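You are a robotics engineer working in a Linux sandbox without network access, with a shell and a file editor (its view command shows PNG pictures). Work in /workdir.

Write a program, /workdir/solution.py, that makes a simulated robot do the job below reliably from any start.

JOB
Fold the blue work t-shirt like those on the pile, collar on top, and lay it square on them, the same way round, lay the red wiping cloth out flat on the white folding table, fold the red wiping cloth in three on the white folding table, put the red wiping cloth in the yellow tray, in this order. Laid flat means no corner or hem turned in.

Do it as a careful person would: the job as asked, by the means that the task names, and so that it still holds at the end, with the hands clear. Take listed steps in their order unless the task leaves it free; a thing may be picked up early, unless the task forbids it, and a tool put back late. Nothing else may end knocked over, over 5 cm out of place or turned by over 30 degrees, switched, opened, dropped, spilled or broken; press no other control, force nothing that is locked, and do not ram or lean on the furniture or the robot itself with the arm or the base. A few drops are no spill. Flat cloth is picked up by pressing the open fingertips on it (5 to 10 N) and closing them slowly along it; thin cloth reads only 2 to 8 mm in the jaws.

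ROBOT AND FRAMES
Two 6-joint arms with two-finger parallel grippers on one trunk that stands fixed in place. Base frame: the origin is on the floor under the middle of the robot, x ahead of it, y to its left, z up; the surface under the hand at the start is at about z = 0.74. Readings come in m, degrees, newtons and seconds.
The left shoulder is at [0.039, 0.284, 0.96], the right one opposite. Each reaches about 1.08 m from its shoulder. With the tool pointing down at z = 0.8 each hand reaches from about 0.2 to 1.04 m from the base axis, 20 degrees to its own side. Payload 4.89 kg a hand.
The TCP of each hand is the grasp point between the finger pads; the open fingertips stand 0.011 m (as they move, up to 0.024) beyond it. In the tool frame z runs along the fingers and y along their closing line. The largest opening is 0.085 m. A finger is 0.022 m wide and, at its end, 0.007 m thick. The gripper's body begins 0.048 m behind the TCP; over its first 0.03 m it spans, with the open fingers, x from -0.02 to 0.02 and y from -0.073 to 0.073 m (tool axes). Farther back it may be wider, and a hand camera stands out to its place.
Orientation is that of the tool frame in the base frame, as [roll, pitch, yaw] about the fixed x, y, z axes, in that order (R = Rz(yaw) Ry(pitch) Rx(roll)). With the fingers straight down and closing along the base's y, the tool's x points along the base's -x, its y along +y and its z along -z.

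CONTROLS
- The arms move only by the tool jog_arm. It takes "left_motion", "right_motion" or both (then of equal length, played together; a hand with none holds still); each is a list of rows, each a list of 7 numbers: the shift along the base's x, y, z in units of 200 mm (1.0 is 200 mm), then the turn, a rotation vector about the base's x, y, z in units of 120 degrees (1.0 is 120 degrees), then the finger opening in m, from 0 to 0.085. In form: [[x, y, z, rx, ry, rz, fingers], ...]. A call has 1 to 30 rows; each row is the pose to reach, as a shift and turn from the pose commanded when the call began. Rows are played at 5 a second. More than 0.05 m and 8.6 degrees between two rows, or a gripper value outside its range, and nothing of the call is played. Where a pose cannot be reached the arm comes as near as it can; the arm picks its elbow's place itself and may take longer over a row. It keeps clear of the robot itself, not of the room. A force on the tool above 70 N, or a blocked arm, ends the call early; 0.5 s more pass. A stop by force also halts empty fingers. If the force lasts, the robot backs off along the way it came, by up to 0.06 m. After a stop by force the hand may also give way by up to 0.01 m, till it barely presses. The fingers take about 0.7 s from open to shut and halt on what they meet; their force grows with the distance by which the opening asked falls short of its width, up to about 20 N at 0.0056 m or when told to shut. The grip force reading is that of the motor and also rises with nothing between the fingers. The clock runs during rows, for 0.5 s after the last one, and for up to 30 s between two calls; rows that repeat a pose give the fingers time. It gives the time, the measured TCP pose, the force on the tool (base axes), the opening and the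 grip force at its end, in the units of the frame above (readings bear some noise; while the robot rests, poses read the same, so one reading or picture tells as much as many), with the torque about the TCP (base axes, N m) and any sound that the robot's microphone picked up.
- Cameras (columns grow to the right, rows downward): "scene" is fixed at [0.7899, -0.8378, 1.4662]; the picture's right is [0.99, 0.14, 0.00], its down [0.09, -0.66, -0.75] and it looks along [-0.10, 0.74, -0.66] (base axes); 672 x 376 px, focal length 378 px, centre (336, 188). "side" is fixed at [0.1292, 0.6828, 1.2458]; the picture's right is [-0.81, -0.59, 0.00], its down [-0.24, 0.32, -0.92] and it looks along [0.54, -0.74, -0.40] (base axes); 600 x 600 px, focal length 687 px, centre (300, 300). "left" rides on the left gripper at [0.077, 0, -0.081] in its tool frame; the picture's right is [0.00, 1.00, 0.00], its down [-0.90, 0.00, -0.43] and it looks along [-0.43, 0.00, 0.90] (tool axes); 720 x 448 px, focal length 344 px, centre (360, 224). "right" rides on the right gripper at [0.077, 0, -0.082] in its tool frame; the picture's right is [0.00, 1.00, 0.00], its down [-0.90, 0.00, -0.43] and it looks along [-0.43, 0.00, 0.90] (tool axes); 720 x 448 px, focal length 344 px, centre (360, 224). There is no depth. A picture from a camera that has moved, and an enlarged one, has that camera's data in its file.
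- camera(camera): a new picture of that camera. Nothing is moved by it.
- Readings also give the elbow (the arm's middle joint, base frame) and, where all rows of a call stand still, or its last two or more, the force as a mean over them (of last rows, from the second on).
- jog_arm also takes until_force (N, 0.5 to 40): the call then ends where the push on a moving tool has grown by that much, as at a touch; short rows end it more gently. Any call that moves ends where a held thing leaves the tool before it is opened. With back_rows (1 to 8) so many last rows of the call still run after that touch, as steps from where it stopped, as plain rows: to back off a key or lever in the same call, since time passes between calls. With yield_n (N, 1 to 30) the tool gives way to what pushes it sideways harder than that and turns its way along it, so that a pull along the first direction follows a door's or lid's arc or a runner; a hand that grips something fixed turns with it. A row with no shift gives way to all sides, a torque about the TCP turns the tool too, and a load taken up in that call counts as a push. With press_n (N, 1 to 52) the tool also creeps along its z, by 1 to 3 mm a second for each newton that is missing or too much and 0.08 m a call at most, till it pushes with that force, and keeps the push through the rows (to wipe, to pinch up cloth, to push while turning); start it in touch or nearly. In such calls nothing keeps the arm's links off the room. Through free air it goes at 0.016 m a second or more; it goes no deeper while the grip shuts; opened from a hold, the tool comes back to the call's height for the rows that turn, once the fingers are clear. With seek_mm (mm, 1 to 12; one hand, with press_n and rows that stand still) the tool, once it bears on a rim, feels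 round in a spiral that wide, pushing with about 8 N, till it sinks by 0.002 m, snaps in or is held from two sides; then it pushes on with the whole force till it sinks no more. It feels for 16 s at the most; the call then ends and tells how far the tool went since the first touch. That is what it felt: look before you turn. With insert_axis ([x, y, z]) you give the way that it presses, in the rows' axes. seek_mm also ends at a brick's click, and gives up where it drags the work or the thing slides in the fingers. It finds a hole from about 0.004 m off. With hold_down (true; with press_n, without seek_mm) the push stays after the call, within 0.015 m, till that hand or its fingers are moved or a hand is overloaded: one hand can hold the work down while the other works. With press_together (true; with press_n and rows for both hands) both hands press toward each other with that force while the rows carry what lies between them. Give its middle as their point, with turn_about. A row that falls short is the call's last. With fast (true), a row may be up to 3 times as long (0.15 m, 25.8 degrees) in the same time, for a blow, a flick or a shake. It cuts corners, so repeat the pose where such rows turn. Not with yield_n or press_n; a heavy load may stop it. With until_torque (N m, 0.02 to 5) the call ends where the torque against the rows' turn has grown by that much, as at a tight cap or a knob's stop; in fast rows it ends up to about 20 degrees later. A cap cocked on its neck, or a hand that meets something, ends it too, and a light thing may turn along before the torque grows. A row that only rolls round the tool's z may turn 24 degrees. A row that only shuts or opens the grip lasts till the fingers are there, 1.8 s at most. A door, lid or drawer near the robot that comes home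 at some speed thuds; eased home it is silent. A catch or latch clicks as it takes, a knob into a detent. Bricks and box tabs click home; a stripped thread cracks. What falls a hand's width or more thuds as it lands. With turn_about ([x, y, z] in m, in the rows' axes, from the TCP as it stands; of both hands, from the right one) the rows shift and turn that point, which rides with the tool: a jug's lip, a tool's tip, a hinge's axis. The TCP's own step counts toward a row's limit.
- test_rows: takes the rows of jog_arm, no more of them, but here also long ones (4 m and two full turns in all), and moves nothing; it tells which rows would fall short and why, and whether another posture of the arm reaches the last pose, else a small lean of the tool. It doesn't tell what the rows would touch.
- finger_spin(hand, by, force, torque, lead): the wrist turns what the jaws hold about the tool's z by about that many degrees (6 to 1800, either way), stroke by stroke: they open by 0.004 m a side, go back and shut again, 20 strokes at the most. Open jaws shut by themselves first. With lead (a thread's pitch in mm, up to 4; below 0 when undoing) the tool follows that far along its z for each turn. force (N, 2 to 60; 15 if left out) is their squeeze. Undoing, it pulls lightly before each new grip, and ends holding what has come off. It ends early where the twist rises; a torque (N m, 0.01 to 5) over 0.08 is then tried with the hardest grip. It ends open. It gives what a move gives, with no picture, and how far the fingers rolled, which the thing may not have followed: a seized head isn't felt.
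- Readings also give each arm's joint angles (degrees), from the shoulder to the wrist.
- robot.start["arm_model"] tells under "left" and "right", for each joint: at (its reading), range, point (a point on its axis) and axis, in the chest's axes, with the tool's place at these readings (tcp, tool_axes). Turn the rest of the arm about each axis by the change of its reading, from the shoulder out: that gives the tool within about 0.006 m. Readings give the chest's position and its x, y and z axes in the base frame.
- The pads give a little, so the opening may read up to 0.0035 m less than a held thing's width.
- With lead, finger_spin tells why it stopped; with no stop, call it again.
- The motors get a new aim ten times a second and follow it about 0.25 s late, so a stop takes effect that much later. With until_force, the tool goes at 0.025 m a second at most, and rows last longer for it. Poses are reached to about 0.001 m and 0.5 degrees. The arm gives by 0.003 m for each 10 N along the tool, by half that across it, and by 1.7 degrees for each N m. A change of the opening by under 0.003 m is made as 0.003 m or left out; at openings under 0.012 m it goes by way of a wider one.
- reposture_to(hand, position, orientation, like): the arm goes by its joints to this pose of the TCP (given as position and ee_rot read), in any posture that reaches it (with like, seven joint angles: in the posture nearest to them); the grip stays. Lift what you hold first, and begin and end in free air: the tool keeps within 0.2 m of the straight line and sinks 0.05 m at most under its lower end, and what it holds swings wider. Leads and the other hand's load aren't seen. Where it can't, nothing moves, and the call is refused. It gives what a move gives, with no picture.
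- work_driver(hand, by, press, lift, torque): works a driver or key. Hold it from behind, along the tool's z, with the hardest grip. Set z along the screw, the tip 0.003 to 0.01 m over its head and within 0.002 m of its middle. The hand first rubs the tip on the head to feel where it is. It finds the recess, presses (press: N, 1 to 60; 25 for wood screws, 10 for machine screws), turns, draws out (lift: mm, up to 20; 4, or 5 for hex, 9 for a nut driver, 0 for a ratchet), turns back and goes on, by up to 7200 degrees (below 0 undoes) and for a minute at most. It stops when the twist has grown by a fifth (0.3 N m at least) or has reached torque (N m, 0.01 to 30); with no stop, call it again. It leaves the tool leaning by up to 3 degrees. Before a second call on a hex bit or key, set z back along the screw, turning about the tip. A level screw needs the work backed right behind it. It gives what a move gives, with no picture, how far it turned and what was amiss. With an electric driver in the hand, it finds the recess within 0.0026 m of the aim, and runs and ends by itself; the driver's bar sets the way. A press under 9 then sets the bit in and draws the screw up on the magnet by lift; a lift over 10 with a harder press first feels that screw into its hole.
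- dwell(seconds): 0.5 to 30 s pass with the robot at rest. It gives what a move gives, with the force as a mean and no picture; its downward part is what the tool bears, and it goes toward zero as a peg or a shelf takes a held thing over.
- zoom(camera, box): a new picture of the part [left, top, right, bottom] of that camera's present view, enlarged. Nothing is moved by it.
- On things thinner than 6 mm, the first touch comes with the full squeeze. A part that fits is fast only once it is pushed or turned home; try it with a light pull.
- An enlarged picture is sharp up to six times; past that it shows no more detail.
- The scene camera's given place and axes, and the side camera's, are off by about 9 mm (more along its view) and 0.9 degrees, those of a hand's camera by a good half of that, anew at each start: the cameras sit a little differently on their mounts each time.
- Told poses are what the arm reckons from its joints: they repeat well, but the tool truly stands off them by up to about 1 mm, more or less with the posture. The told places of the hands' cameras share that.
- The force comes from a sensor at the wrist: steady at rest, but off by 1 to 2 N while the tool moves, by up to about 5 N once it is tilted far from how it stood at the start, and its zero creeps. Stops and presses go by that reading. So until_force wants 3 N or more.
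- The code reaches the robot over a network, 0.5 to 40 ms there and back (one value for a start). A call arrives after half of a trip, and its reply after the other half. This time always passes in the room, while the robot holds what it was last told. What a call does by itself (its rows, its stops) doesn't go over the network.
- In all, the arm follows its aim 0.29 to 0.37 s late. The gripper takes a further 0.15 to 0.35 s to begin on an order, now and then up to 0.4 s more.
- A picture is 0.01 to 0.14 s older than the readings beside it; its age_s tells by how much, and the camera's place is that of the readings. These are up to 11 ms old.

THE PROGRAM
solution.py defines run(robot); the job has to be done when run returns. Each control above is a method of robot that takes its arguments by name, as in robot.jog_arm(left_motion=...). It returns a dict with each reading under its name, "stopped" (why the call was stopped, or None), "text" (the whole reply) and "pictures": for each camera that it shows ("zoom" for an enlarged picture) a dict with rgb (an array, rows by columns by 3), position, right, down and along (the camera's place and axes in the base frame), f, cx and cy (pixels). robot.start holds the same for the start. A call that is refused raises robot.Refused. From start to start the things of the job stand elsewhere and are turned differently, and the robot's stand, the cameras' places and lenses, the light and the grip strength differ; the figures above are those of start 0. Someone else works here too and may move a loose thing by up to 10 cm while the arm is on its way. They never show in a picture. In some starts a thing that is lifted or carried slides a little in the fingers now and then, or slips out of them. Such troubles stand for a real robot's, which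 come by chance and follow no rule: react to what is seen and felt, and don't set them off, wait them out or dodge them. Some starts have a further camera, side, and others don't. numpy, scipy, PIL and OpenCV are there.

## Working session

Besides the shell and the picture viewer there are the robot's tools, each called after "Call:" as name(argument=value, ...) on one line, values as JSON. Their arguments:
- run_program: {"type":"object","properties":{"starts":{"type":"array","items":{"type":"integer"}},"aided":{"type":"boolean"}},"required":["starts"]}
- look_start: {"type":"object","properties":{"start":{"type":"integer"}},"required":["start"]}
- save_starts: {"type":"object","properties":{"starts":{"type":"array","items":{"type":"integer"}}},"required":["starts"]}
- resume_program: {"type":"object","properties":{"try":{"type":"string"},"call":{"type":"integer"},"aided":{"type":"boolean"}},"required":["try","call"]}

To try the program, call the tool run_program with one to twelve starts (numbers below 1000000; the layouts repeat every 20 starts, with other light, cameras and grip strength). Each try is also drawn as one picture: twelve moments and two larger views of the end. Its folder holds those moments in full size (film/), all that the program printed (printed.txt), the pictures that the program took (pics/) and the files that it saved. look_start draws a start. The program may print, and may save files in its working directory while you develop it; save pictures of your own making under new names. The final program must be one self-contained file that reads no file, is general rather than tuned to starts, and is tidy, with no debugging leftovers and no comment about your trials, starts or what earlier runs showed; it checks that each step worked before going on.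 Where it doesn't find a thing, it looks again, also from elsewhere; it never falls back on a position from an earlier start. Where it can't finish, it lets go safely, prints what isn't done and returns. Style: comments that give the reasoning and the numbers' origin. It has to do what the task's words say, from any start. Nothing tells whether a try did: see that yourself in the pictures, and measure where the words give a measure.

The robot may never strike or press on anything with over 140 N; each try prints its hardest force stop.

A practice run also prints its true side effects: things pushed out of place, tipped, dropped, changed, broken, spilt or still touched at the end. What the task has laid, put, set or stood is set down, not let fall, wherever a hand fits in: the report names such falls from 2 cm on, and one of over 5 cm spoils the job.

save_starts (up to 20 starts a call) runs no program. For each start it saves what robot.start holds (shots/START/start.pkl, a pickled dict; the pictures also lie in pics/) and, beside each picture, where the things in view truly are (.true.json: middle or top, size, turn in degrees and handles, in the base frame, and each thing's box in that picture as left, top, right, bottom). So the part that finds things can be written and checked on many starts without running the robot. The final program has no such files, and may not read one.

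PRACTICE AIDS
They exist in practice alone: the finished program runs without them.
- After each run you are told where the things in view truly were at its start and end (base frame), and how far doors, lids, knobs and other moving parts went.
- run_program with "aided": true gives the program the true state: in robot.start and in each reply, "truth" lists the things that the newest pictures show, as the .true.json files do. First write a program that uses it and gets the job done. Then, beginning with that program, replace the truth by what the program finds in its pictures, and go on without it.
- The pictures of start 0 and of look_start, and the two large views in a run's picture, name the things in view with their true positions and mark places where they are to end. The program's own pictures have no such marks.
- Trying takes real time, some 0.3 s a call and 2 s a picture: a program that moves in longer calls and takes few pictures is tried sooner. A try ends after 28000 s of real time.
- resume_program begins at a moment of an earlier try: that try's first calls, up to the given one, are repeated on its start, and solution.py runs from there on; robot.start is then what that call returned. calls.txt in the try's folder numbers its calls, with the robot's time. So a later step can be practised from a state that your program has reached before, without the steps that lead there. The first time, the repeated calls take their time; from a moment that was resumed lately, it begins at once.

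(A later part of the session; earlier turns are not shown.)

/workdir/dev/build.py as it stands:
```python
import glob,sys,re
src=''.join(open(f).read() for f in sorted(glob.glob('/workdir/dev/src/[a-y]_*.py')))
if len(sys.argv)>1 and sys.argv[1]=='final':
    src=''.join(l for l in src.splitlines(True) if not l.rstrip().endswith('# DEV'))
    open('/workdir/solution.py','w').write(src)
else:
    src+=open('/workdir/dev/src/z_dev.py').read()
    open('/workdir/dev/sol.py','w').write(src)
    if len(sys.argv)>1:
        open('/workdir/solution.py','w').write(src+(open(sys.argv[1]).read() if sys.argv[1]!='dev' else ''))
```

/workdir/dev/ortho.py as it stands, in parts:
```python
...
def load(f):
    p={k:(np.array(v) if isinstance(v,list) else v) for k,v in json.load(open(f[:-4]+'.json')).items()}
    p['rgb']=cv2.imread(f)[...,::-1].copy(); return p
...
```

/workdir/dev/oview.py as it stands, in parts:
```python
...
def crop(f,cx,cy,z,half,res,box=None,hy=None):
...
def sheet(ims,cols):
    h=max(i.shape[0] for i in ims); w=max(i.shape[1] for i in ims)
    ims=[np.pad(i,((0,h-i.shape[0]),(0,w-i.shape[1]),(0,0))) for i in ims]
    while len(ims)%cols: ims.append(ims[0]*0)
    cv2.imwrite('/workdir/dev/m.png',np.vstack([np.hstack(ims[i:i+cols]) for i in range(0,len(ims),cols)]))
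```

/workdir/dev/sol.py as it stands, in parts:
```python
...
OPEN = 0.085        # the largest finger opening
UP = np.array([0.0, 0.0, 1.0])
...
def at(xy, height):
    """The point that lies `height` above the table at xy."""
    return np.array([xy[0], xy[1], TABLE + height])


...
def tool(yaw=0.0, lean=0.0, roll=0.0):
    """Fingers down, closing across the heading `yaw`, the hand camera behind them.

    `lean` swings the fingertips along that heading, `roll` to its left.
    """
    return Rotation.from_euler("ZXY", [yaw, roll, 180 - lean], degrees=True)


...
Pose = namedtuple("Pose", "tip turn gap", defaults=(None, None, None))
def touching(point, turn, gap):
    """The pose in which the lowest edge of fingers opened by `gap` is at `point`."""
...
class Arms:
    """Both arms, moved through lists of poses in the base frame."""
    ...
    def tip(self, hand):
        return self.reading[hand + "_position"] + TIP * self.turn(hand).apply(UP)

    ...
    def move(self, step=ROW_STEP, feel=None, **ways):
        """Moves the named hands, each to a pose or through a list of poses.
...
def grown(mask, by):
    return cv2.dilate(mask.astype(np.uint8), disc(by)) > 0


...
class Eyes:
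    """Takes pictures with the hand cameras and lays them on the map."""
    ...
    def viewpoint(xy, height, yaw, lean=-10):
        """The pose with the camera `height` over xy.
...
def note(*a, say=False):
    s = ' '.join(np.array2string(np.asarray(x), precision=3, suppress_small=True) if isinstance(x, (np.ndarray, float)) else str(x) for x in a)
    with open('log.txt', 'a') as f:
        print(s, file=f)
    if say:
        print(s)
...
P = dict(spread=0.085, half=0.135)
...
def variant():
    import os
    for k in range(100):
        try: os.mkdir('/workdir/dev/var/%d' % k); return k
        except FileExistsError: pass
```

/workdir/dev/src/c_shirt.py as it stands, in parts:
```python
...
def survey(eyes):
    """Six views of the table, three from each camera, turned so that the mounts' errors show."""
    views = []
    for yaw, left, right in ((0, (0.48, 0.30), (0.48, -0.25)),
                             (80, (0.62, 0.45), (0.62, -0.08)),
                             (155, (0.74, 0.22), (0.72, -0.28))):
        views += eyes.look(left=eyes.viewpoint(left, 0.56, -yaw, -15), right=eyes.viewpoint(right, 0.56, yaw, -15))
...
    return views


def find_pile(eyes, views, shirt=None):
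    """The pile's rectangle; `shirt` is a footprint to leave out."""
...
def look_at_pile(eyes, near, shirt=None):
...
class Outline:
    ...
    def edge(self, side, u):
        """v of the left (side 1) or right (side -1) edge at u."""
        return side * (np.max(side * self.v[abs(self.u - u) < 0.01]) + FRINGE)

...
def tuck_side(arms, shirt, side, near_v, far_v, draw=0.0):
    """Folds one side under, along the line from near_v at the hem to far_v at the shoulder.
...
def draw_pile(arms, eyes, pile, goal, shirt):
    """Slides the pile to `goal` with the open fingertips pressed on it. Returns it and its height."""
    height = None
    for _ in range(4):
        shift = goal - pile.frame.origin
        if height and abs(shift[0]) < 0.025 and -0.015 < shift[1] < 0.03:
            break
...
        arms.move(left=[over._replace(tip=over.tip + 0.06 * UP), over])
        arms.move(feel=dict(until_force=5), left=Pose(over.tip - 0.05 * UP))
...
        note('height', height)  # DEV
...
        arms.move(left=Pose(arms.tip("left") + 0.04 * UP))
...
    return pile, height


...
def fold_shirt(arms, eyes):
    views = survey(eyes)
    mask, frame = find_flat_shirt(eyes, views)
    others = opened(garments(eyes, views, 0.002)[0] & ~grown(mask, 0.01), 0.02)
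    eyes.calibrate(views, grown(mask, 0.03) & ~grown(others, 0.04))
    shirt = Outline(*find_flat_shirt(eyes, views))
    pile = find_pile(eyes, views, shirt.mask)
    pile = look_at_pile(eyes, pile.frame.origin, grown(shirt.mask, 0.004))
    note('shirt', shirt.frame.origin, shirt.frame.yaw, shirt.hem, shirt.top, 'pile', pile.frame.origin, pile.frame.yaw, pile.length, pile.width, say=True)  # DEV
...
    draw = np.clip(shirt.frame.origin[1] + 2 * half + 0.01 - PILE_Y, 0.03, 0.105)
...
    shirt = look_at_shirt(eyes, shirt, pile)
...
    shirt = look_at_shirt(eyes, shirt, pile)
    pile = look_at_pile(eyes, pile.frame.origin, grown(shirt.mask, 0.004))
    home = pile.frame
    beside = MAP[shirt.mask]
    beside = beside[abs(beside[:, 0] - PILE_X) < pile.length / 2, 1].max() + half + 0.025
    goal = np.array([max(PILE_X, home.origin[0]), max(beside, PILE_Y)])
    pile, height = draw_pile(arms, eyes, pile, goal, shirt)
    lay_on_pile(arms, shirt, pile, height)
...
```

View /workdir/dev/m.png

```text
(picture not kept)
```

```bash
cd /workdir; python3 - <<'EOF'
p='dev/src/c_shirt.py'; s=open(p).read()
a=s.index("        # The fingertips creep over"); b=s.index("    return pile, height")
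s=s[:a]+'''        over = touching(at(pile.frame.origin + 0.1 * shift, (height or 0.05) + 0.012), tool(-90), OPEN)
        arms.move(left=[over._replace(tip=over.tip + 0.06 * UP), over])
        arms.move(feel=dict(until_force=5), left=Pose(over.tip - 0.05 * UP))
        # Pressed with 12 N the pile holds to the fingertips better than to the table.
        arms.move(feel=dict(press_n=12), left=[Pose()] * 3)
        height = arms.tip("left")[2] - touching(at(goal, 0), tool(-90), OPEN).tip[2] + 0.002
        note('height', height)  # DEV
        arms.move(step=0.02, feel=dict(press_n=12), left=[Pose(arms.tip("left") + np.r_[shift, 0]), Pose()])
        arms.move(left=Pose(arms.tip("left") + 0.04 * UP))
        pile = look_at_pile(eyes, goal, grown(shirt.mask, 0.004))
'''+s[b:]
s=s.replace("tuck_side(arms, shirt, -1, -P['half'], -P['half'] + 0.005, draw)","tuck_side(arms, shirt, -1, -half + 0.008, -half + 0.002, draw)")
s=s.replace("tuck_side(arms, shirt, 1, shirt.edge(-1, shirt.hem + 0.04) + 2 * P['half'] - 0.004, P['half'] - 0.008, 0.03)","tuck_side(arms, shirt, 1, half - 0.002, half - 0.002, 0.025)")
s=s.replace("half = pile.width / 2\n","half = pile.width / 2 - 0.001\n")
s=s.replace("    pile = find_pile(eyes, views, shirt.mask)\n","    pile = find_pile(eyes, views, shirt.mask)\n    pile = look_at_pile(eyes, pile.frame.origin, grown(shirt.mask, 0.004))\n")
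s=s.replace("    arms.move(left=eyes.viewpoint((0.6, 0.3), 0.5, -60), right=eyes.viewpoint((0.5, -0.25), 0.45, 60))\n","")
s=s.replace("    return views\n","    eyes.arms.move(left=eyes.viewpoint((0.6, 0.4), 0.56, -90), right=eyes.viewpoint((0.5, -0.25), 0.45, 60))\n    return views\n")
open(p,'w').write(s)
EOF
cat > dev/e1.py <<'EOF'
def run(robot):
    P.update([dict(spread=0.06,ll=15),dict(spread=0.06,ll=30),dict(spread=0.068,ll=15)][variant()%3]); print(P)
    arms = Arms(robot); eyes = Eyes(arms)
    try:
        fold_shirt(arms, eyes)
    except Exception:
        import traceback; print(traceback.format_exc()[-900:])
    note('errors', repr({h: list(map(float, e.round(5))) for h, e in eyes.error.items()}))
EOF
rm -rf dev/var/*; python3 dev/build.py dev/e1.py; cat > dev/packs.py <<'EOF'
import sys,glob,re; sys.path.insert(0,'/workdir/dev')
from oview import *
ims=[];b2=[]
for d in sys.argv[1:]:
    L=open(d+'/log.txt').read()
    m=re.findall(r'before \[ *([-\d.]+) +([-\d.]+) *\] ([-\d.]+)',L)
    if not m: continue
    b=list(map(float,m[-1])); fs=sorted(glob.glob(d+'/pics/*left.png'))
    best=None
    for f in fs:
        p=load(f)
        if np.hypot(*(p['position'][:2]-b[:2]))<0.006: best=f
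    ims.append(crop(best,b[0]+0.003,b[1],0.79,0.22,0.0009,(0.366,0.286,b[2]),0.19))
sheet(ims,min(len(ims),5))
EOF
```

```text
(no output)
```

Call:
run_program(starts=[14,8,3], aided=true)

```text
start 14: the program ran to its end; ended at 103 s after 43 calls; force stops 0; side effects: tee pile was pushed out of place; work tee is still touched; picture: runs/014_start14/film.png
truly, at the start (base frame, m): blue work t-shirt middle [0.718, 0.16, 0.742], its own corners (two of the hem, then the upper outer ends) [[0.351, 0.409, 0.742], [0.351, -0.089, 0.742], [0.901, -0.202, 0.741], [0.9, 0.522, 0.741]], the middle of its top edge [1.031, 0.16, 0.742], 100% lying open; red wiping cloth middle [0.583, -0.209, 0.756], its own corners [[0.522, -0.156, 0.741], [0.476, -0.246, 0.741], [0.714, -0.249, 0.741], [0.579, -0.102, 0.741]], 34% lying open; white folding table top [0.705, 0.163, 0.74], turned 90.0 degrees; wiper tray top [0.883, -0.418, 0.744], turned 87.0 degrees; yellow tray middle [0.883, -0.418, 0.755], turned 87.0 degrees; green lead middle [0.571, -0.61, 0.743]; green plug middle [0.461, -0.578, 0.747], turned 90.0 degrees; folded blue t-shirt middle [0.555, 0.613, 0.769], turned -89.0 degrees
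truly, at the end (base frame, m): blue work t-shirt middle [0.75, 0.463, 0.991], its own corners (two of the hem, then the upper outer ends) [[0.747, 0.527, 0.82], [0.74, 0.432, 0.834], [0.738, 0.462, 0.906], [0.78, 0.449, 0.912]], the middle of its top edge [0.8, 0.444, 0.825], 7% lying open; red wiping cloth middle [0.583, -0.209, 0.756], its own corners [[0.522, -0.156, 0.741], [0.476, -0.246, 0.741], [0.714, -0.249, 0.741], [0.579, -0.102, 0.741]], 34% lying open; white folding table top [0.705, 0.163, 0.74], turned 90.0 degrees; wiper tray top [0.883, -0.418, 0.744], turned 87.0 degrees; folded blue t-shirt middle [0.555, 0.471, 0.769], turned -89.0 degrees; folded blue t-shirt middle [0.561, 0.478, 0.75], turned -92.0 degrees
{'spread': 0.06, 'half': 0.135, 'll': 15}
shirt [0.824 0.16 ] 0. -0.473 0.226 pile [0.552 0.614] 0.5 0.359 0.286
shirt [0.822 0.127] hem -0.471 top 0.222 edges [[-0.132 -0.132 -0.134 -0.136 -0.14  -0.144]
 [ 0.25   0.25   0.25   0.264  0.266  0.26 ]]
shirt [0.823 0.152] hem -0.466 top 0.219 edges [[-0.131 -0.135 -0.137 -0.139 -0.145 -0.147]
 [ 0.143  0.139  0.135  0.135  0.137  0.141]]
Traceback (most recent call last):
  File "solution.py", line 643, in run
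    fold_shirt(arms, eyes)
    ~~~~~~~~~~^^^^^^^^^^^^
  File "solution.py", line 599, in fold_shirt
    lay_on_pile(arms, shirt, pile, height)
    ~~~~~~~~~~~^^^^^^^^^^^^^^^^^^^^^^^^^^^
  File "solution.py", line 542, in lay_on_pile
    arms.move(step=0.04, left=[pair[0] for pair in way], right=[pair[1] for pair in way])
    ~~~~~~~~~^^^^^^^^^^^^^^^^^^^^^^^^^^^^^^^^^^^^^^^^^^^^^^^^^^^^^^^^^^^^^^^^^^^^^^^^^^^^
  File "solution.py", line 146, in move
    raise Interrupted("a pose was out of reach")
<run_path>.Interrupted: a pose was out of reach

start 8: the program ran to its end; ended at 105 s after 48 calls; force stops 0; side effects: tee pile was pushed out of place; work tee is still touched; picture: runs/014_start8/film.png
truly, at the start (base frame, m): blue work t-shirt middle [0.618, 0.06, 0.742], its own corners (two of the hem, then the upper outer ends) [[0.251, 0.309, 0.742], [0.251, -0.189, 0.742], [0.801, -0.302, 0.741], [0.8, 0.422, 0.741]], the middle of its top edge [0.931, 0.06, 0.742], 100% lying open; red wiping cloth middle [0.482, -0.31, 0.757], its own corners [[0.422, -0.255, 0.741], [0.376, -0.346, 0.741], [0.614, -0.357, 0.773], [0.478, -0.2, 0.741]], 33% lying open; white folding table top [0.605, 0.063, 0.74], turned 90.0 degrees; wiper tray top [0.755, -0.445, 0.744], turned -90.0 degrees; yellow tray middle [0.755, -0.445, 0.755], turned -90.0 degrees
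truly, at the end (base frame, m): blue work t-shirt middle [0.741, 0.425, 1.005], its own corners (two of the hem, then the upper outer ends) [[0.718, 0.483, 0.847], [0.738, 0.375, 0.841], [0.713, 0.428, 0.913], [0.762, 0.417, 0.922]], the middle of its top edge [0.761, 0.422, 0.832], 8% lying open; red wiping cloth middle [0.482, -0.31, 0.757], its own corners [[0.422, -0.255, 0.741], [0.376, -0.346, 0.741], [0.614, -0.357, 0.773], [0.478, -0.2, 0.741]], 33% lying open; white folding table top [0.605, 0.063, 0.74], turned 90.0 degrees; wiper tray top [0.755, -0.445, 0.744], turned -90.0 degrees; folded blue t-shirt middle [0.546, 0.43, 0.769], turned -86.0 degrees
{'spread': 0.068, 'half': 0.135, 'll': 15}
shirt [0.724 0.06 ] 0.25 -0.473 0.227 pile [0.441 0.476] 3.75 0.359 0.287
shirt [0.724 0.028] hem -0.472 top 0.223 edges [[-0.137 -0.133 -0.134 -0.137 -0.141 -0.143]
 [ 0.249  0.251  0.25   0.275  0.275  0.261]]
shirt [0.726 0.052] hem -0.468 top 0.221 edges [[-0.141 -0.142 -0.138 -0.135 -0.144 -0.148]
 [ 0.145  0.138  0.138  0.135  0.14   0.142]]
Traceback (most recent call last):
  File "solution.py", line 643, in run
    fold_shirt(arms, eyes)
    ~~~~~~~~~~^^^^^^^^^^^^
  File "solution.py", line 599, in fold_shirt
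    lay_on_pile(arms, shirt, pile, height)
    ~~~~~~~~~~~^^^^^^^^^^^^^^^^^^^^^^^^^^^
  File "solution.py", line 536, in lay_on_pile
    arms.move(step=0.04, left=[pair[0] for pair in way], right=[pair[1] for pair in way])
    ~~~~~~~~~^^^^^^^^^^^^^^^^^^^^^^^^^^^^^^^^^^^^^^^^^^^^^^^^^^^^^^^^^^^^^^^^^^^^^^^^^^^^
  File "solution.py", line 144, in move
    raise Interrupted(self.reading["stopped"])
<run_path>.Interrupted: stopped in row 23 (left hand): the arm was blocked (forearm on something outside); the commanded pose is now the measured one

start 3: the program ran to its end; ended at 107 s after 48 calls; force stops 0; side effects: tee pile was pushed out of place; work tee is still touched; picture: runs/014_start3/film.png
truly, at the start (base frame, m): blue work t-shirt middle [0.668, 0.26, 0.742], its own corners (two of the hem, then the upper outer ends) [[0.301, 0.509, 0.742], [0.301, 0.011, 0.742], [0.85, -0.102, 0.741], [0.85, 0.622, 0.741]], the middle of its top edge [0.982, 0.26, 0.742], 100% lying open; red wiping cloth middle [0.532, -0.11, 0.757], its own corners [[0.472, -0.055, 0.741], [0.426, -0.146, 0.741], [0.664, -0.157, 0.773], [0.528, 0.0, 0.741]], 33% lying open; white folding table top [0.655, 0.262, 0.74], turned 90.0 degrees; wiper tray top [0.805, -0.245, 0.744], turned -90.0 degrees; yellow tray middle [0.805, -0.245, 0.755], turned -90.0 degrees; green lead middle [0.521, -0.51, 0.743]
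truly, at the end (base frame, m): blue work t-shirt middle [0.746, 0.466, 1.0], its own corners (two of the hem, then the upper outer ends) [[0.729, 0.536, 0.832], [0.745, 0.425, 0.843], [0.742, 0.478, 0.916], [0.768, 0.47, 0.91]], the middle of its top edge [0.793, 0.459, 0.833], 7% lying open; red wiping cloth middle [0.532, -0.11, 0.757], its own corners [[0.472, -0.055, 0.741], [0.426, -0.146, 0.741], [0.664, -0.157, 0.773], [0.528, 0.0, 0.741]], 33% lying open; white folding table top [0.655, 0.262, 0.74], turned 90.0 degrees; wiper tray top [0.805, -0.245, 0.744], turned -90.0 degrees; folded blue t-shirt middle [0.548, 0.489, 0.769], turned -84.0 degrees
{'spread': 0.06, 'half': 0.135, 'll': 30}
shirt [0.773 0.26 ] 0. -0.472 0.225 pile [0.499 0.712] 1.5 0.359 0.287
shirt [0.773 0.154] hem -0.47 top 0.223 edges [[-0.129 -0.131 -0.135 -0.133 -0.135 -0.107]
 [ 0.249  0.249  0.251  0.339  0.337  0.259]]
shirt [0.777 0.181] hem -0.466 top 0.219 edges [[-0.14  -0.142 -0.142 -0.14  -0.14  -0.138]
 [ 0.142  0.136  0.138  0.136  0.14   0.14 ]]
Traceback (most recent call last):
  File "solution.py", line 643, in run
    fold_shirt(arms, eyes)
    ~~~~~~~~~~^^^^^^^^^^^^
  File "solution.py", line 599, in fold_shirt
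    lay_on_pile(arms, shirt, pile, height)
    ~~~~~~~~~~~^^^^^^^^^^^^^^^^^^^^^^^^^^^
  File "solution.py", line 536, in lay_on_pile
    arms.move(step=0.04, left=[pair[0] for pair in way], right=[pair[1] for pair in way])
    ~~~~~~~~~^^^^^^^^^^^^^^^^^^^^^^^^^^^^^^^^^^^^^^^^^^^^^^^^^^^^^^^^^^^^^^^^^^^^^^^^^^^^
  File "solution.py", line 146, in move
    raise Interrupted("a pose was out of reach")
<run_path>.Interrupted: a pose was out of reach
```

```bash
cd /workdir; ls; ls dev dev/src runs; cat dev/src/a_motion.py
```

```text
dev
pics
runs
shots
solution.py
start0
dev:
__pycache__
build.py
e1.py
exp_fold1.py
lib.py
m.png
mont.py
ortho.py
oview.py
packs.py
s1.py
scenes0.png
scenes1.png
sides.png
sol.py
src
t_cal.py
t_col.py
t_pile.py
var

dev/src:
a_motion.py
b_sight.py
c_shirt.py
z_dev.py

runs:
002_start0
003_start0
003_start14
003_start19
004_start0
005_start0
005_start11
005_start14
005_start19
005_start3
005_start8
006_start8
007_start8
008_start8
009_start8
010_start0
010_start1
010_start12
010_start13
010_start15
010_start19
010_start2
010_start3
010_start4
010_start5
010_start8
010_start9
011_start12
011_start19
011_start3
012_start20
012_start40
012_start60
013_start14
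013_start2
013_start9
014_start14
014_start3
014_start8
from collections import namedtuple

import cv2
import numpy as np
from scipy import ndimage
from scipy.optimize import least_squares
from scipy.spatial.transform import Rotation

HANDS = ("left", "right")
TABLE = 0.74        # height of the table top, from the robot's description
OPEN = 0.085        # the largest finger opening
UP = np.array([0.0, 0.0, 1.0])


class Unfinished(Exception):
    """A step of the job can't be done."""


class Interrupted(Exception):
    """A move ended early: by force, out of reach, or because the cloth left the fingers."""


# ---------------------------------------------------------------------------- geometry

def heading(degrees):
    return np.array([np.cos(np.radians(degrees)), np.sin(np.radians(degrees))])


def bearing(vector):
    return np.degrees(np.arctan2(vector[1], vector[0]))


def at(xy, height):
    """The point that lies `height` above the table at xy."""
    return np.array([xy[0], xy[1], TABLE + height])


class Frame:
    """Level axes laid on a thing: u runs along `yaw`, v to the left of it."""

    def __init__(self, origin, yaw):
        self.origin, self.yaw = np.array(origin[:2], float), yaw
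        self.u, self.v = heading(yaw), heading(yaw + 90)

    def place(self, u, v):
        return self.origin + u * self.u + v * self.v

    def local(self, points):
        return (points - self.origin) @ self.u, (points - self.origin) @ self.v


def tool(yaw=0.0, lean=0.0, roll=0.0):
    """Fingers down, closing across the heading `yaw`, the hand camera behind them.

    `lean` swings the fingertips along that heading, `roll` to its left.
    """
    return Rotation.from_euler("ZXY", [yaw, roll, 180 - lean], degrees=True)


# ---------------------------------------------------------------------------- moving

TIP = 0.0245        # the shut fingertips stand this far beyond the TCP
ROW_STEP = 0.045    # with the TCP's swing about the tips, under the 0.05 m that a row may take
ROW_TURN = 8.3      # under the 8.6 degrees that a row may take

# A hand's pose by the place of its shut fingertips. None keeps what the hand has.
Pose = namedtuple("Pose", "tip turn gap", defaults=(None, None, None))


def touching(point, turn, gap):
    """The pose in which the lowest edge of fingers opened by `gap` is at `point`."""
    # The fingers swing on links: wide open they end 0.011 m beyond the TCP.
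    shorter = TIP - np.interp(gap, [0, 0.02, 0.05, 0.07, OPEN], [TIP, 0.0238, 0.0205, 0.016, 0.011])
    across, _, along = turn.as_matrix().T
    # A leaning finger, 0.022 m wide, meets the table with a corner.
    return Pose(point + shorter * along + 0.011 * abs(across[2]) * UP, turn, gap)


class Arms:
    """Both arms, moved through lists of poses in the base frame."""

    def __init__(self, robot):
        self.robot = robot
        self.reading = robot.start
        self.asked = {hand: 0.0 if robot.start[hand + "_gripper_force"] > 10 else min(self.gap(hand), OPEN)
                      for hand in HANDS}

    def turn(self, hand):
        return Rotation.from_euler("xyz", self.reading[hand + "_ee_rot"], degrees=True)

    def tip(self, hand):
        return self.reading[hand + "_position"] + TIP * self.turn(hand).apply(UP)

    def gap(self, hand):
        return self.reading[hand + "_finger_gap"]

    def pose(self, hand):
        return Pose(self.tip(hand), self.turn(hand), self.asked[hand])

    def _rows(self, ways, step):
        """Cuts the hands' ways into rows; the hands pass their n-th poses together."""
        now = {hand: self.pose(hand) for hand in ways}
        rows = {hand: [now[hand]] for hand in ways}
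        for poses in zip(*ways.values()):
            goal = {hand: Pose(*(old if new is None else new for old, new in zip(now[hand], pose)))
                    for hand, pose in zip(ways, poses)}
            swing = {hand: (goal[hand].turn * now[hand].turn.inv()).as_rotvec(degrees=True) for hand in ways}
            count = max(max(np.linalg.norm(goal[hand].tip - now[hand].tip) / step,
                            np.linalg.norm(swing[hand]) / ROW_TURN, 1) for hand in ways)
            for hand in ways:
                a, b = now[hand], goal[hand]
                rows[hand] += [Pose(a.tip + k * (b.tip - a.tip),
                                    Rotation.from_rotvec(k * swing[hand], degrees=True) * a.turn,
                                    a.gap + k * (b.gap - a.gap))
                               for k in np.linspace(0, 1, int(np.ceil(count)) + 1)[1:]]
            now = goal
        return rows

    @staticmethod
    def _encode(start, pose):
        shift = pose.tip - start.tip - TIP * (pose.turn.apply(UP) - start.turn.apply(UP))
        swing = (pose.turn * start.turn.inv()).as_rotvec(degrees=True)
        return [*map(float, shift / 0.2), *map(float, swing / 120), float(np.clip(pose.gap, 0, OPEN))]

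    def move(self, step=ROW_STEP, feel=None, **ways):
        """Moves the named hands, each to a pose or through a list of poses.

        `feel` holds jog_arm's force options; such a move may end anywhere on its way.
        Any other move that doesn't arrive raises Interrupted.
        """
        ways = {hand: way if isinstance(way, list) else [way] for hand, way in ways.items()}
        rows = self._rows(ways, step)
        for first in range(0, len(next(iter(rows.values()))) - 1, 30):
            part = {hand: rows[hand][first:first + 31] for hand in rows}
            motions = {hand + "_motion": [self._encode(poses[0], pose) for pose in poses[1:]]
                       for hand, poses in part.items()}
            self.reading = self.robot.jog_arm(**motions, **(feel or {}))
            self.asked.update({hand: poses[-1].gap for hand, poses in part.items()})
            trace(self, part, feel)  # DEV
            if feel:
                if self.reading["stopped"]:
                    return
            elif self.reading["stopped"]:
                raise Interrupted(self.reading["stopped"])
            elif any(np.linalg.norm(self.tip(hand) - poses[-1].tip) > 0.02 for hand, poses in part.items()):
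                raise Interrupted("a pose was out of reach")

    def holds(self, hand):
        """Empty fingers read under 1 mm; pinched cloth reads 2 to 8 mm."""
        return self.asked[hand] == 0 and self.gap(hand) > 0.0012

    def pinch(self, **poses):
        """From `poses` just over flat cloth: presses the open fingertips on it and shuts them slowly."""
        self.move(step=0.025, **poses)
        closing = {hand: [Pose(gap=pose.gap * share) for share in (1, 0.5, 0)]
                   for hand, pose in poses.items()}
        self.move(feel=dict(press_n=7, insert_axis=[0, 0, -1]), **closing)   # the middle of 5 to 10 N
        return all(self.holds(hand) for hand in poses)
```

```bash
cd /workdir; cat dev/src/b_sight.py
```

```text
# ---------------------------------------------------------------------------- seeing

# Pictures are projected on a map of level cells that covers all that the arms can reach.
CELL = 0.002
MAP_X, MAP_Y = np.meshgrid(np.arange(0.1, 1.2, CELL), np.arange(-0.85, 0.95, CELL), indexing="ij")
MAP = np.dstack([MAP_X, MAP_Y])
CAMERA = np.array([0.077, 0.0, -0.081 - TIP])   # a hand camera's place from the fingertips, tool axes

Box = namedtuple("Box", "frame length width")   # a rectangle about its middle; length runs along u


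def disc(radius):
    size = 2 * int(round(radius / CELL)) + 1
    return cv2.getStructuringElement(cv2.MORPH_ELLIPSE, (size, size))


def grown(mask, by):
    return cv2.dilate(mask.astype(np.uint8), disc(by)) > 0


def opened(mask, radius):
    """The mask without its parts that are narrower than twice the radius."""
    return cv2.morphologyEx(mask.astype(np.uint8), cv2.MORPH_OPEN, disc(radius)) > 0


def area(mask):
    return np.count_nonzero(mask) * CELL ** 2


def patches(mask, least):
    """The mask's connected parts of at least the area `least`, the largest first."""
    labels, _ = ndimage.label(mask)
    sizes = np.bincount(labels.ravel())[1:] * CELL ** 2
    return [labels == k + 1 for k in np.argsort(-sizes) if sizes[k] >= least]


def cell_of(points):
    """Row and column on the map of points on the table."""
    cells = np.round((np.asarray(points)[..., :2] - MAP[0, 0]) / CELL).astype(int)
    return np.clip(cells[..., 0], 0, MAP.shape[0] - 1), np.clip(cells[..., 1], 0, MAP.shape[1] - 1)


class View:
    """One picture of a hand camera, sorted into colours."""

    def __init__(self, hand, picture):
        self.hand, self.picture = hand, picture
        image = cv2.GaussianBlur(picture["rgb"].astype(np.float32), (0, 0), 0.8) + 6   # 6: quiets dark grain
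        light = image.mean(axis=2)
        pale = image.max(axis=2) < 1.45 * image.min(axis=2)
        # The white table is the brightest pale thing in view. Colour ratios against it don't depend
        # on exposure, cast or shade; each limit lies about halfway between the thing and the table.
        white = np.median(image[pale & (light >= np.percentile(light[pale], 75))], axis=0)
        red, green, blue = np.log(image / white).transpose(2, 0, 1)
        self.light = light / white.mean()
        self.colour = {"blue": blue - red > 0.22,
                       "red": (red - green > 0.33) & (green - blue < 0.4 * (red - green)),
                       "yellow": (green - blue > 0.65) & (red - green < 0.35)}
        # The hand's own fingers are dark and stand in the picture's lower half.
        fingers = (self.light < 0.6) & ~np.any(list(self.colour.values()), axis=0)
        fingers[:fingers.shape[0] // 2] = False
        fingers = cv2.morphologyEx(fingers.astype(np.uint8), cv2.MORPH_OPEN, np.ones((9, 9), np.uint8))
        self.clear = cv2.dilate(fingers, np.ones((15, 15), np.uint8)) == 0

    def camera(self, error):
        """The camera's true place and axes, given the error (shift, turn) of its mount."""
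        axes = np.array([self.picture[name] for name in ("right", "down", "along")])
        return self.picture["position"] + error[:3] @ axes, Rotation.from_rotvec(error[3:]).as_matrix() @ axes

    def pixels(self, points, error):
        place, axes = self.camera(error)
        seen = (points - place) @ axes.T
        centre = np.array([self.picture["cx"], self.picture["cy"]]) - 0.5
        return centre + self.picture["f"] * seen[..., :2] / np.maximum(seen[..., 2:], 1e-3)

    def points(self, pixels, height, error):
        place, axes = self.camera(error)
        centre = np.array([self.picture["cx"], self.picture["cy"]]) - 0.5
        rays = np.c_[(pixels - centre) / self.picture["f"], np.ones(len(pixels))] @ axes
        return place + rays * (TABLE + height - place[2]) / np.minimum(rays[:, 2:], -1e-3)


class Eyes:
    """Takes pictures with the hand cameras and lays them on the map."""

    def __init__(self, arms):
        self.arms = arms
        self.error = {hand: np.zeros(6) for hand in HANDS}

    @staticmethod
    def viewpoint(xy, height, yaw, lean=-10):
        """The pose with the camera `height` over xy.

        The camera looks 25 degrees ahead of the fingers and the part of its picture that they leave
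        free is centred 15 degrees back, so at a lean of -10 that part lies right below it.
        """
        turn = tool(yaw, lean)
        return Pose(at(xy, height) - turn.apply(CAMERA), turn, OPEN)

    def shoot(self, hand):
        reply = self.arms.robot.camera(camera=hand)
        tell(reply)  # DEV
        return View(hand, reply["pictures"][hand])

    def look(self, **poses):
        # The repeated pose lets the arm settle: a picture is older than the readings beside it.
        self.arms.move(**{hand: [pose, pose] for hand, pose in poses.items()})
        return [self.shoot(hand) for hand in poses]

    def project(self, view, images, height):
        """The images, which belong to the view, as they lie on the map at this height; 0 outside it."""
        cells = np.dstack([MAP, np.full(MAP.shape[:2], TABLE + height)])
        pixels = view.pixels(cells, self.error[view.hand]).astype(np.float32)
        return [cv2.remap(image.astype(np.float32), pixels, None, cv2.INTER_LINEAR) for image in images]

    def chart(self, views, colour, height):
        """Where most of the views that see a cell show this colour, and which cells any of them sees."""
        votes, seen = sum(np.array(self.project(view, [view.colour[colour] & view.clear, view.clear], height))
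                          for view in views)
        return (votes > seen / 2) & (seen > 0.5), seen > 0.5

    def calibrate(self, views, flat):
        """Finds the mounts' errors that make the views agree on the blue outlines inside `flat`."""
        fields, outlines = [], []
        for view in views:
            blue = view.colour["blue"]
            field = ndimage.distance_transform_edt(blue) - ndimage.distance_transform_edt(~blue)
            fields.append(ndimage.gaussian_filter(field - 0.5 * np.sign(field), 1))
            inner = ndimage.binary_erosion(view.clear, iterations=6)
            pixels = np.argwhere((field == 1) & inner)[::6, ::-1].astype(float)
            outlines.append(pixels[flat[cell_of(view.points(pixels, 0.002, np.zeros(6)))]])

        def sample(image, pixels):
            return ndimage.map_coordinates(image, pixels.T[::-1], order=1)

        def carried(i, j, pixels, errors):
            error = dict(zip(HANDS, errors.reshape(2, 6)))
            return views[j].pixels(views[i].points(pixels, 0.002, error[views[i].hand]), error[views[j].hand])

        def misfit(errors, pairs):
            gaps = [sample(fields[j], carried(i, j, pixels, errors)) - sample(fields[i], pixels)
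                    for i, j, pixels in pairs]
            # The mounts are said to be off by about 5 mm and 0.5 degrees.
            return np.concatenate(gaps + [errors / np.tile([0.005] * 3 + [0.009] * 3, 2)])

        errors = np.zeros(12)
        for leeway in (20, 5):   # pixels: first what the given mounts allow, then only close matches
            pairs = []
            for i, j in np.argwhere(~np.eye(len(views), dtype=bool)):
                there = carried(i, j, outlines[i], errors)
                inner = ndimage.binary_erosion(views[j].clear, iterations=leeway)
                match = (sample(inner.astype(float), there) > 0.99) & (abs(sample(fields[j], there)) < leeway)
                pairs.append((i, j, outlines[i][match]))
            errors = least_squares(misfit, errors, args=(pairs,), loss="soft_l1", f_scale=leeway / 8,
                                   x_scale=0.005, max_nfev=20).x
        self.error = dict(zip(HANDS, errors.reshape(2, 6)))


def fit_box(mask, yaw=0.0, spread=20):
    """The smallest rectangle round the mask that is turned by at most `spread` from `yaw`."""
    points = MAP[mask & ~ndimage.binary_erosion(mask)]
    boxes = []
    for angle in yaw + np.arange(-spread, spread + 0.1, 0.25):
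        frame = Frame((0, 0), angle)
        (u0, u1), (v0, v1) = (np.percentile(along, [2, 98]) for along in frame.local(points))
        boxes.append(Box(Frame(frame.place((u0 + u1) / 2, (v0 + v1) / 2), angle), u1 - u0 + CELL, v1 - v0 + CELL))
    return min(boxes, key=lambda box: box.length * box.width)


def garments(eyes, views, height):
    """The blue garments on the map with their prints filled in, and the middles of their yellow prints."""
    blue, _ = eyes.chart(views, "blue", height)
    yellow, _ = eyes.chart(views, "yellow", height)
    whole = opened(ndimage.binary_fill_holes(blue), 0.004)
    prints = [MAP[patch].mean(axis=0) for patch in patches(ndimage.binary_fill_holes(yellow & whole), 0.001)]
    return whole, prints


def mirrored(mask, frame):
    """The mask mirrored about the frame's u axis."""
    u, v = frame.local(MAP)
    return mask[cell_of(frame.origin + u[..., None] * frame.u - v[..., None] * frame.v)]


def find_flat_shirt(eyes, views):
    """The spread shirt's footprint and a frame on its middle line, with u toward the collar.

    The pile may touch the shirt, so the shirt is taken as what is symmetric about its own print.
    """
    whole, prints = garments(eyes, views, 0.002)
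    depth = ndimage.distance_transform_edt(whole) * CELL
    # A print on the pile is at most half the pile's width from its edge, the spread shirt's much more.
    prints = [middle for middle in prints if depth[cell_of(middle)] > 0.17]
    if not prints:
        return None
    middle = max(prints, key=lambda point: depth[cell_of(point)])
    points = MAP[whole][::17]

    def symmetry(frame):
        u, v = frame.local(points)
        return whole[cell_of(frame.origin + np.outer(u, frame.u) - np.outer(v, frame.v))].sum()

    frame = max((Frame(middle, yaw) for yaw in np.arange(-45, 45, 0.25)), key=symmetry)
    shirt = patches(opened(whole & grown(mirrored(whole, frame), 0.006), 0.01), 0.2)
    return (shirt[0], frame) if shirt else None
```

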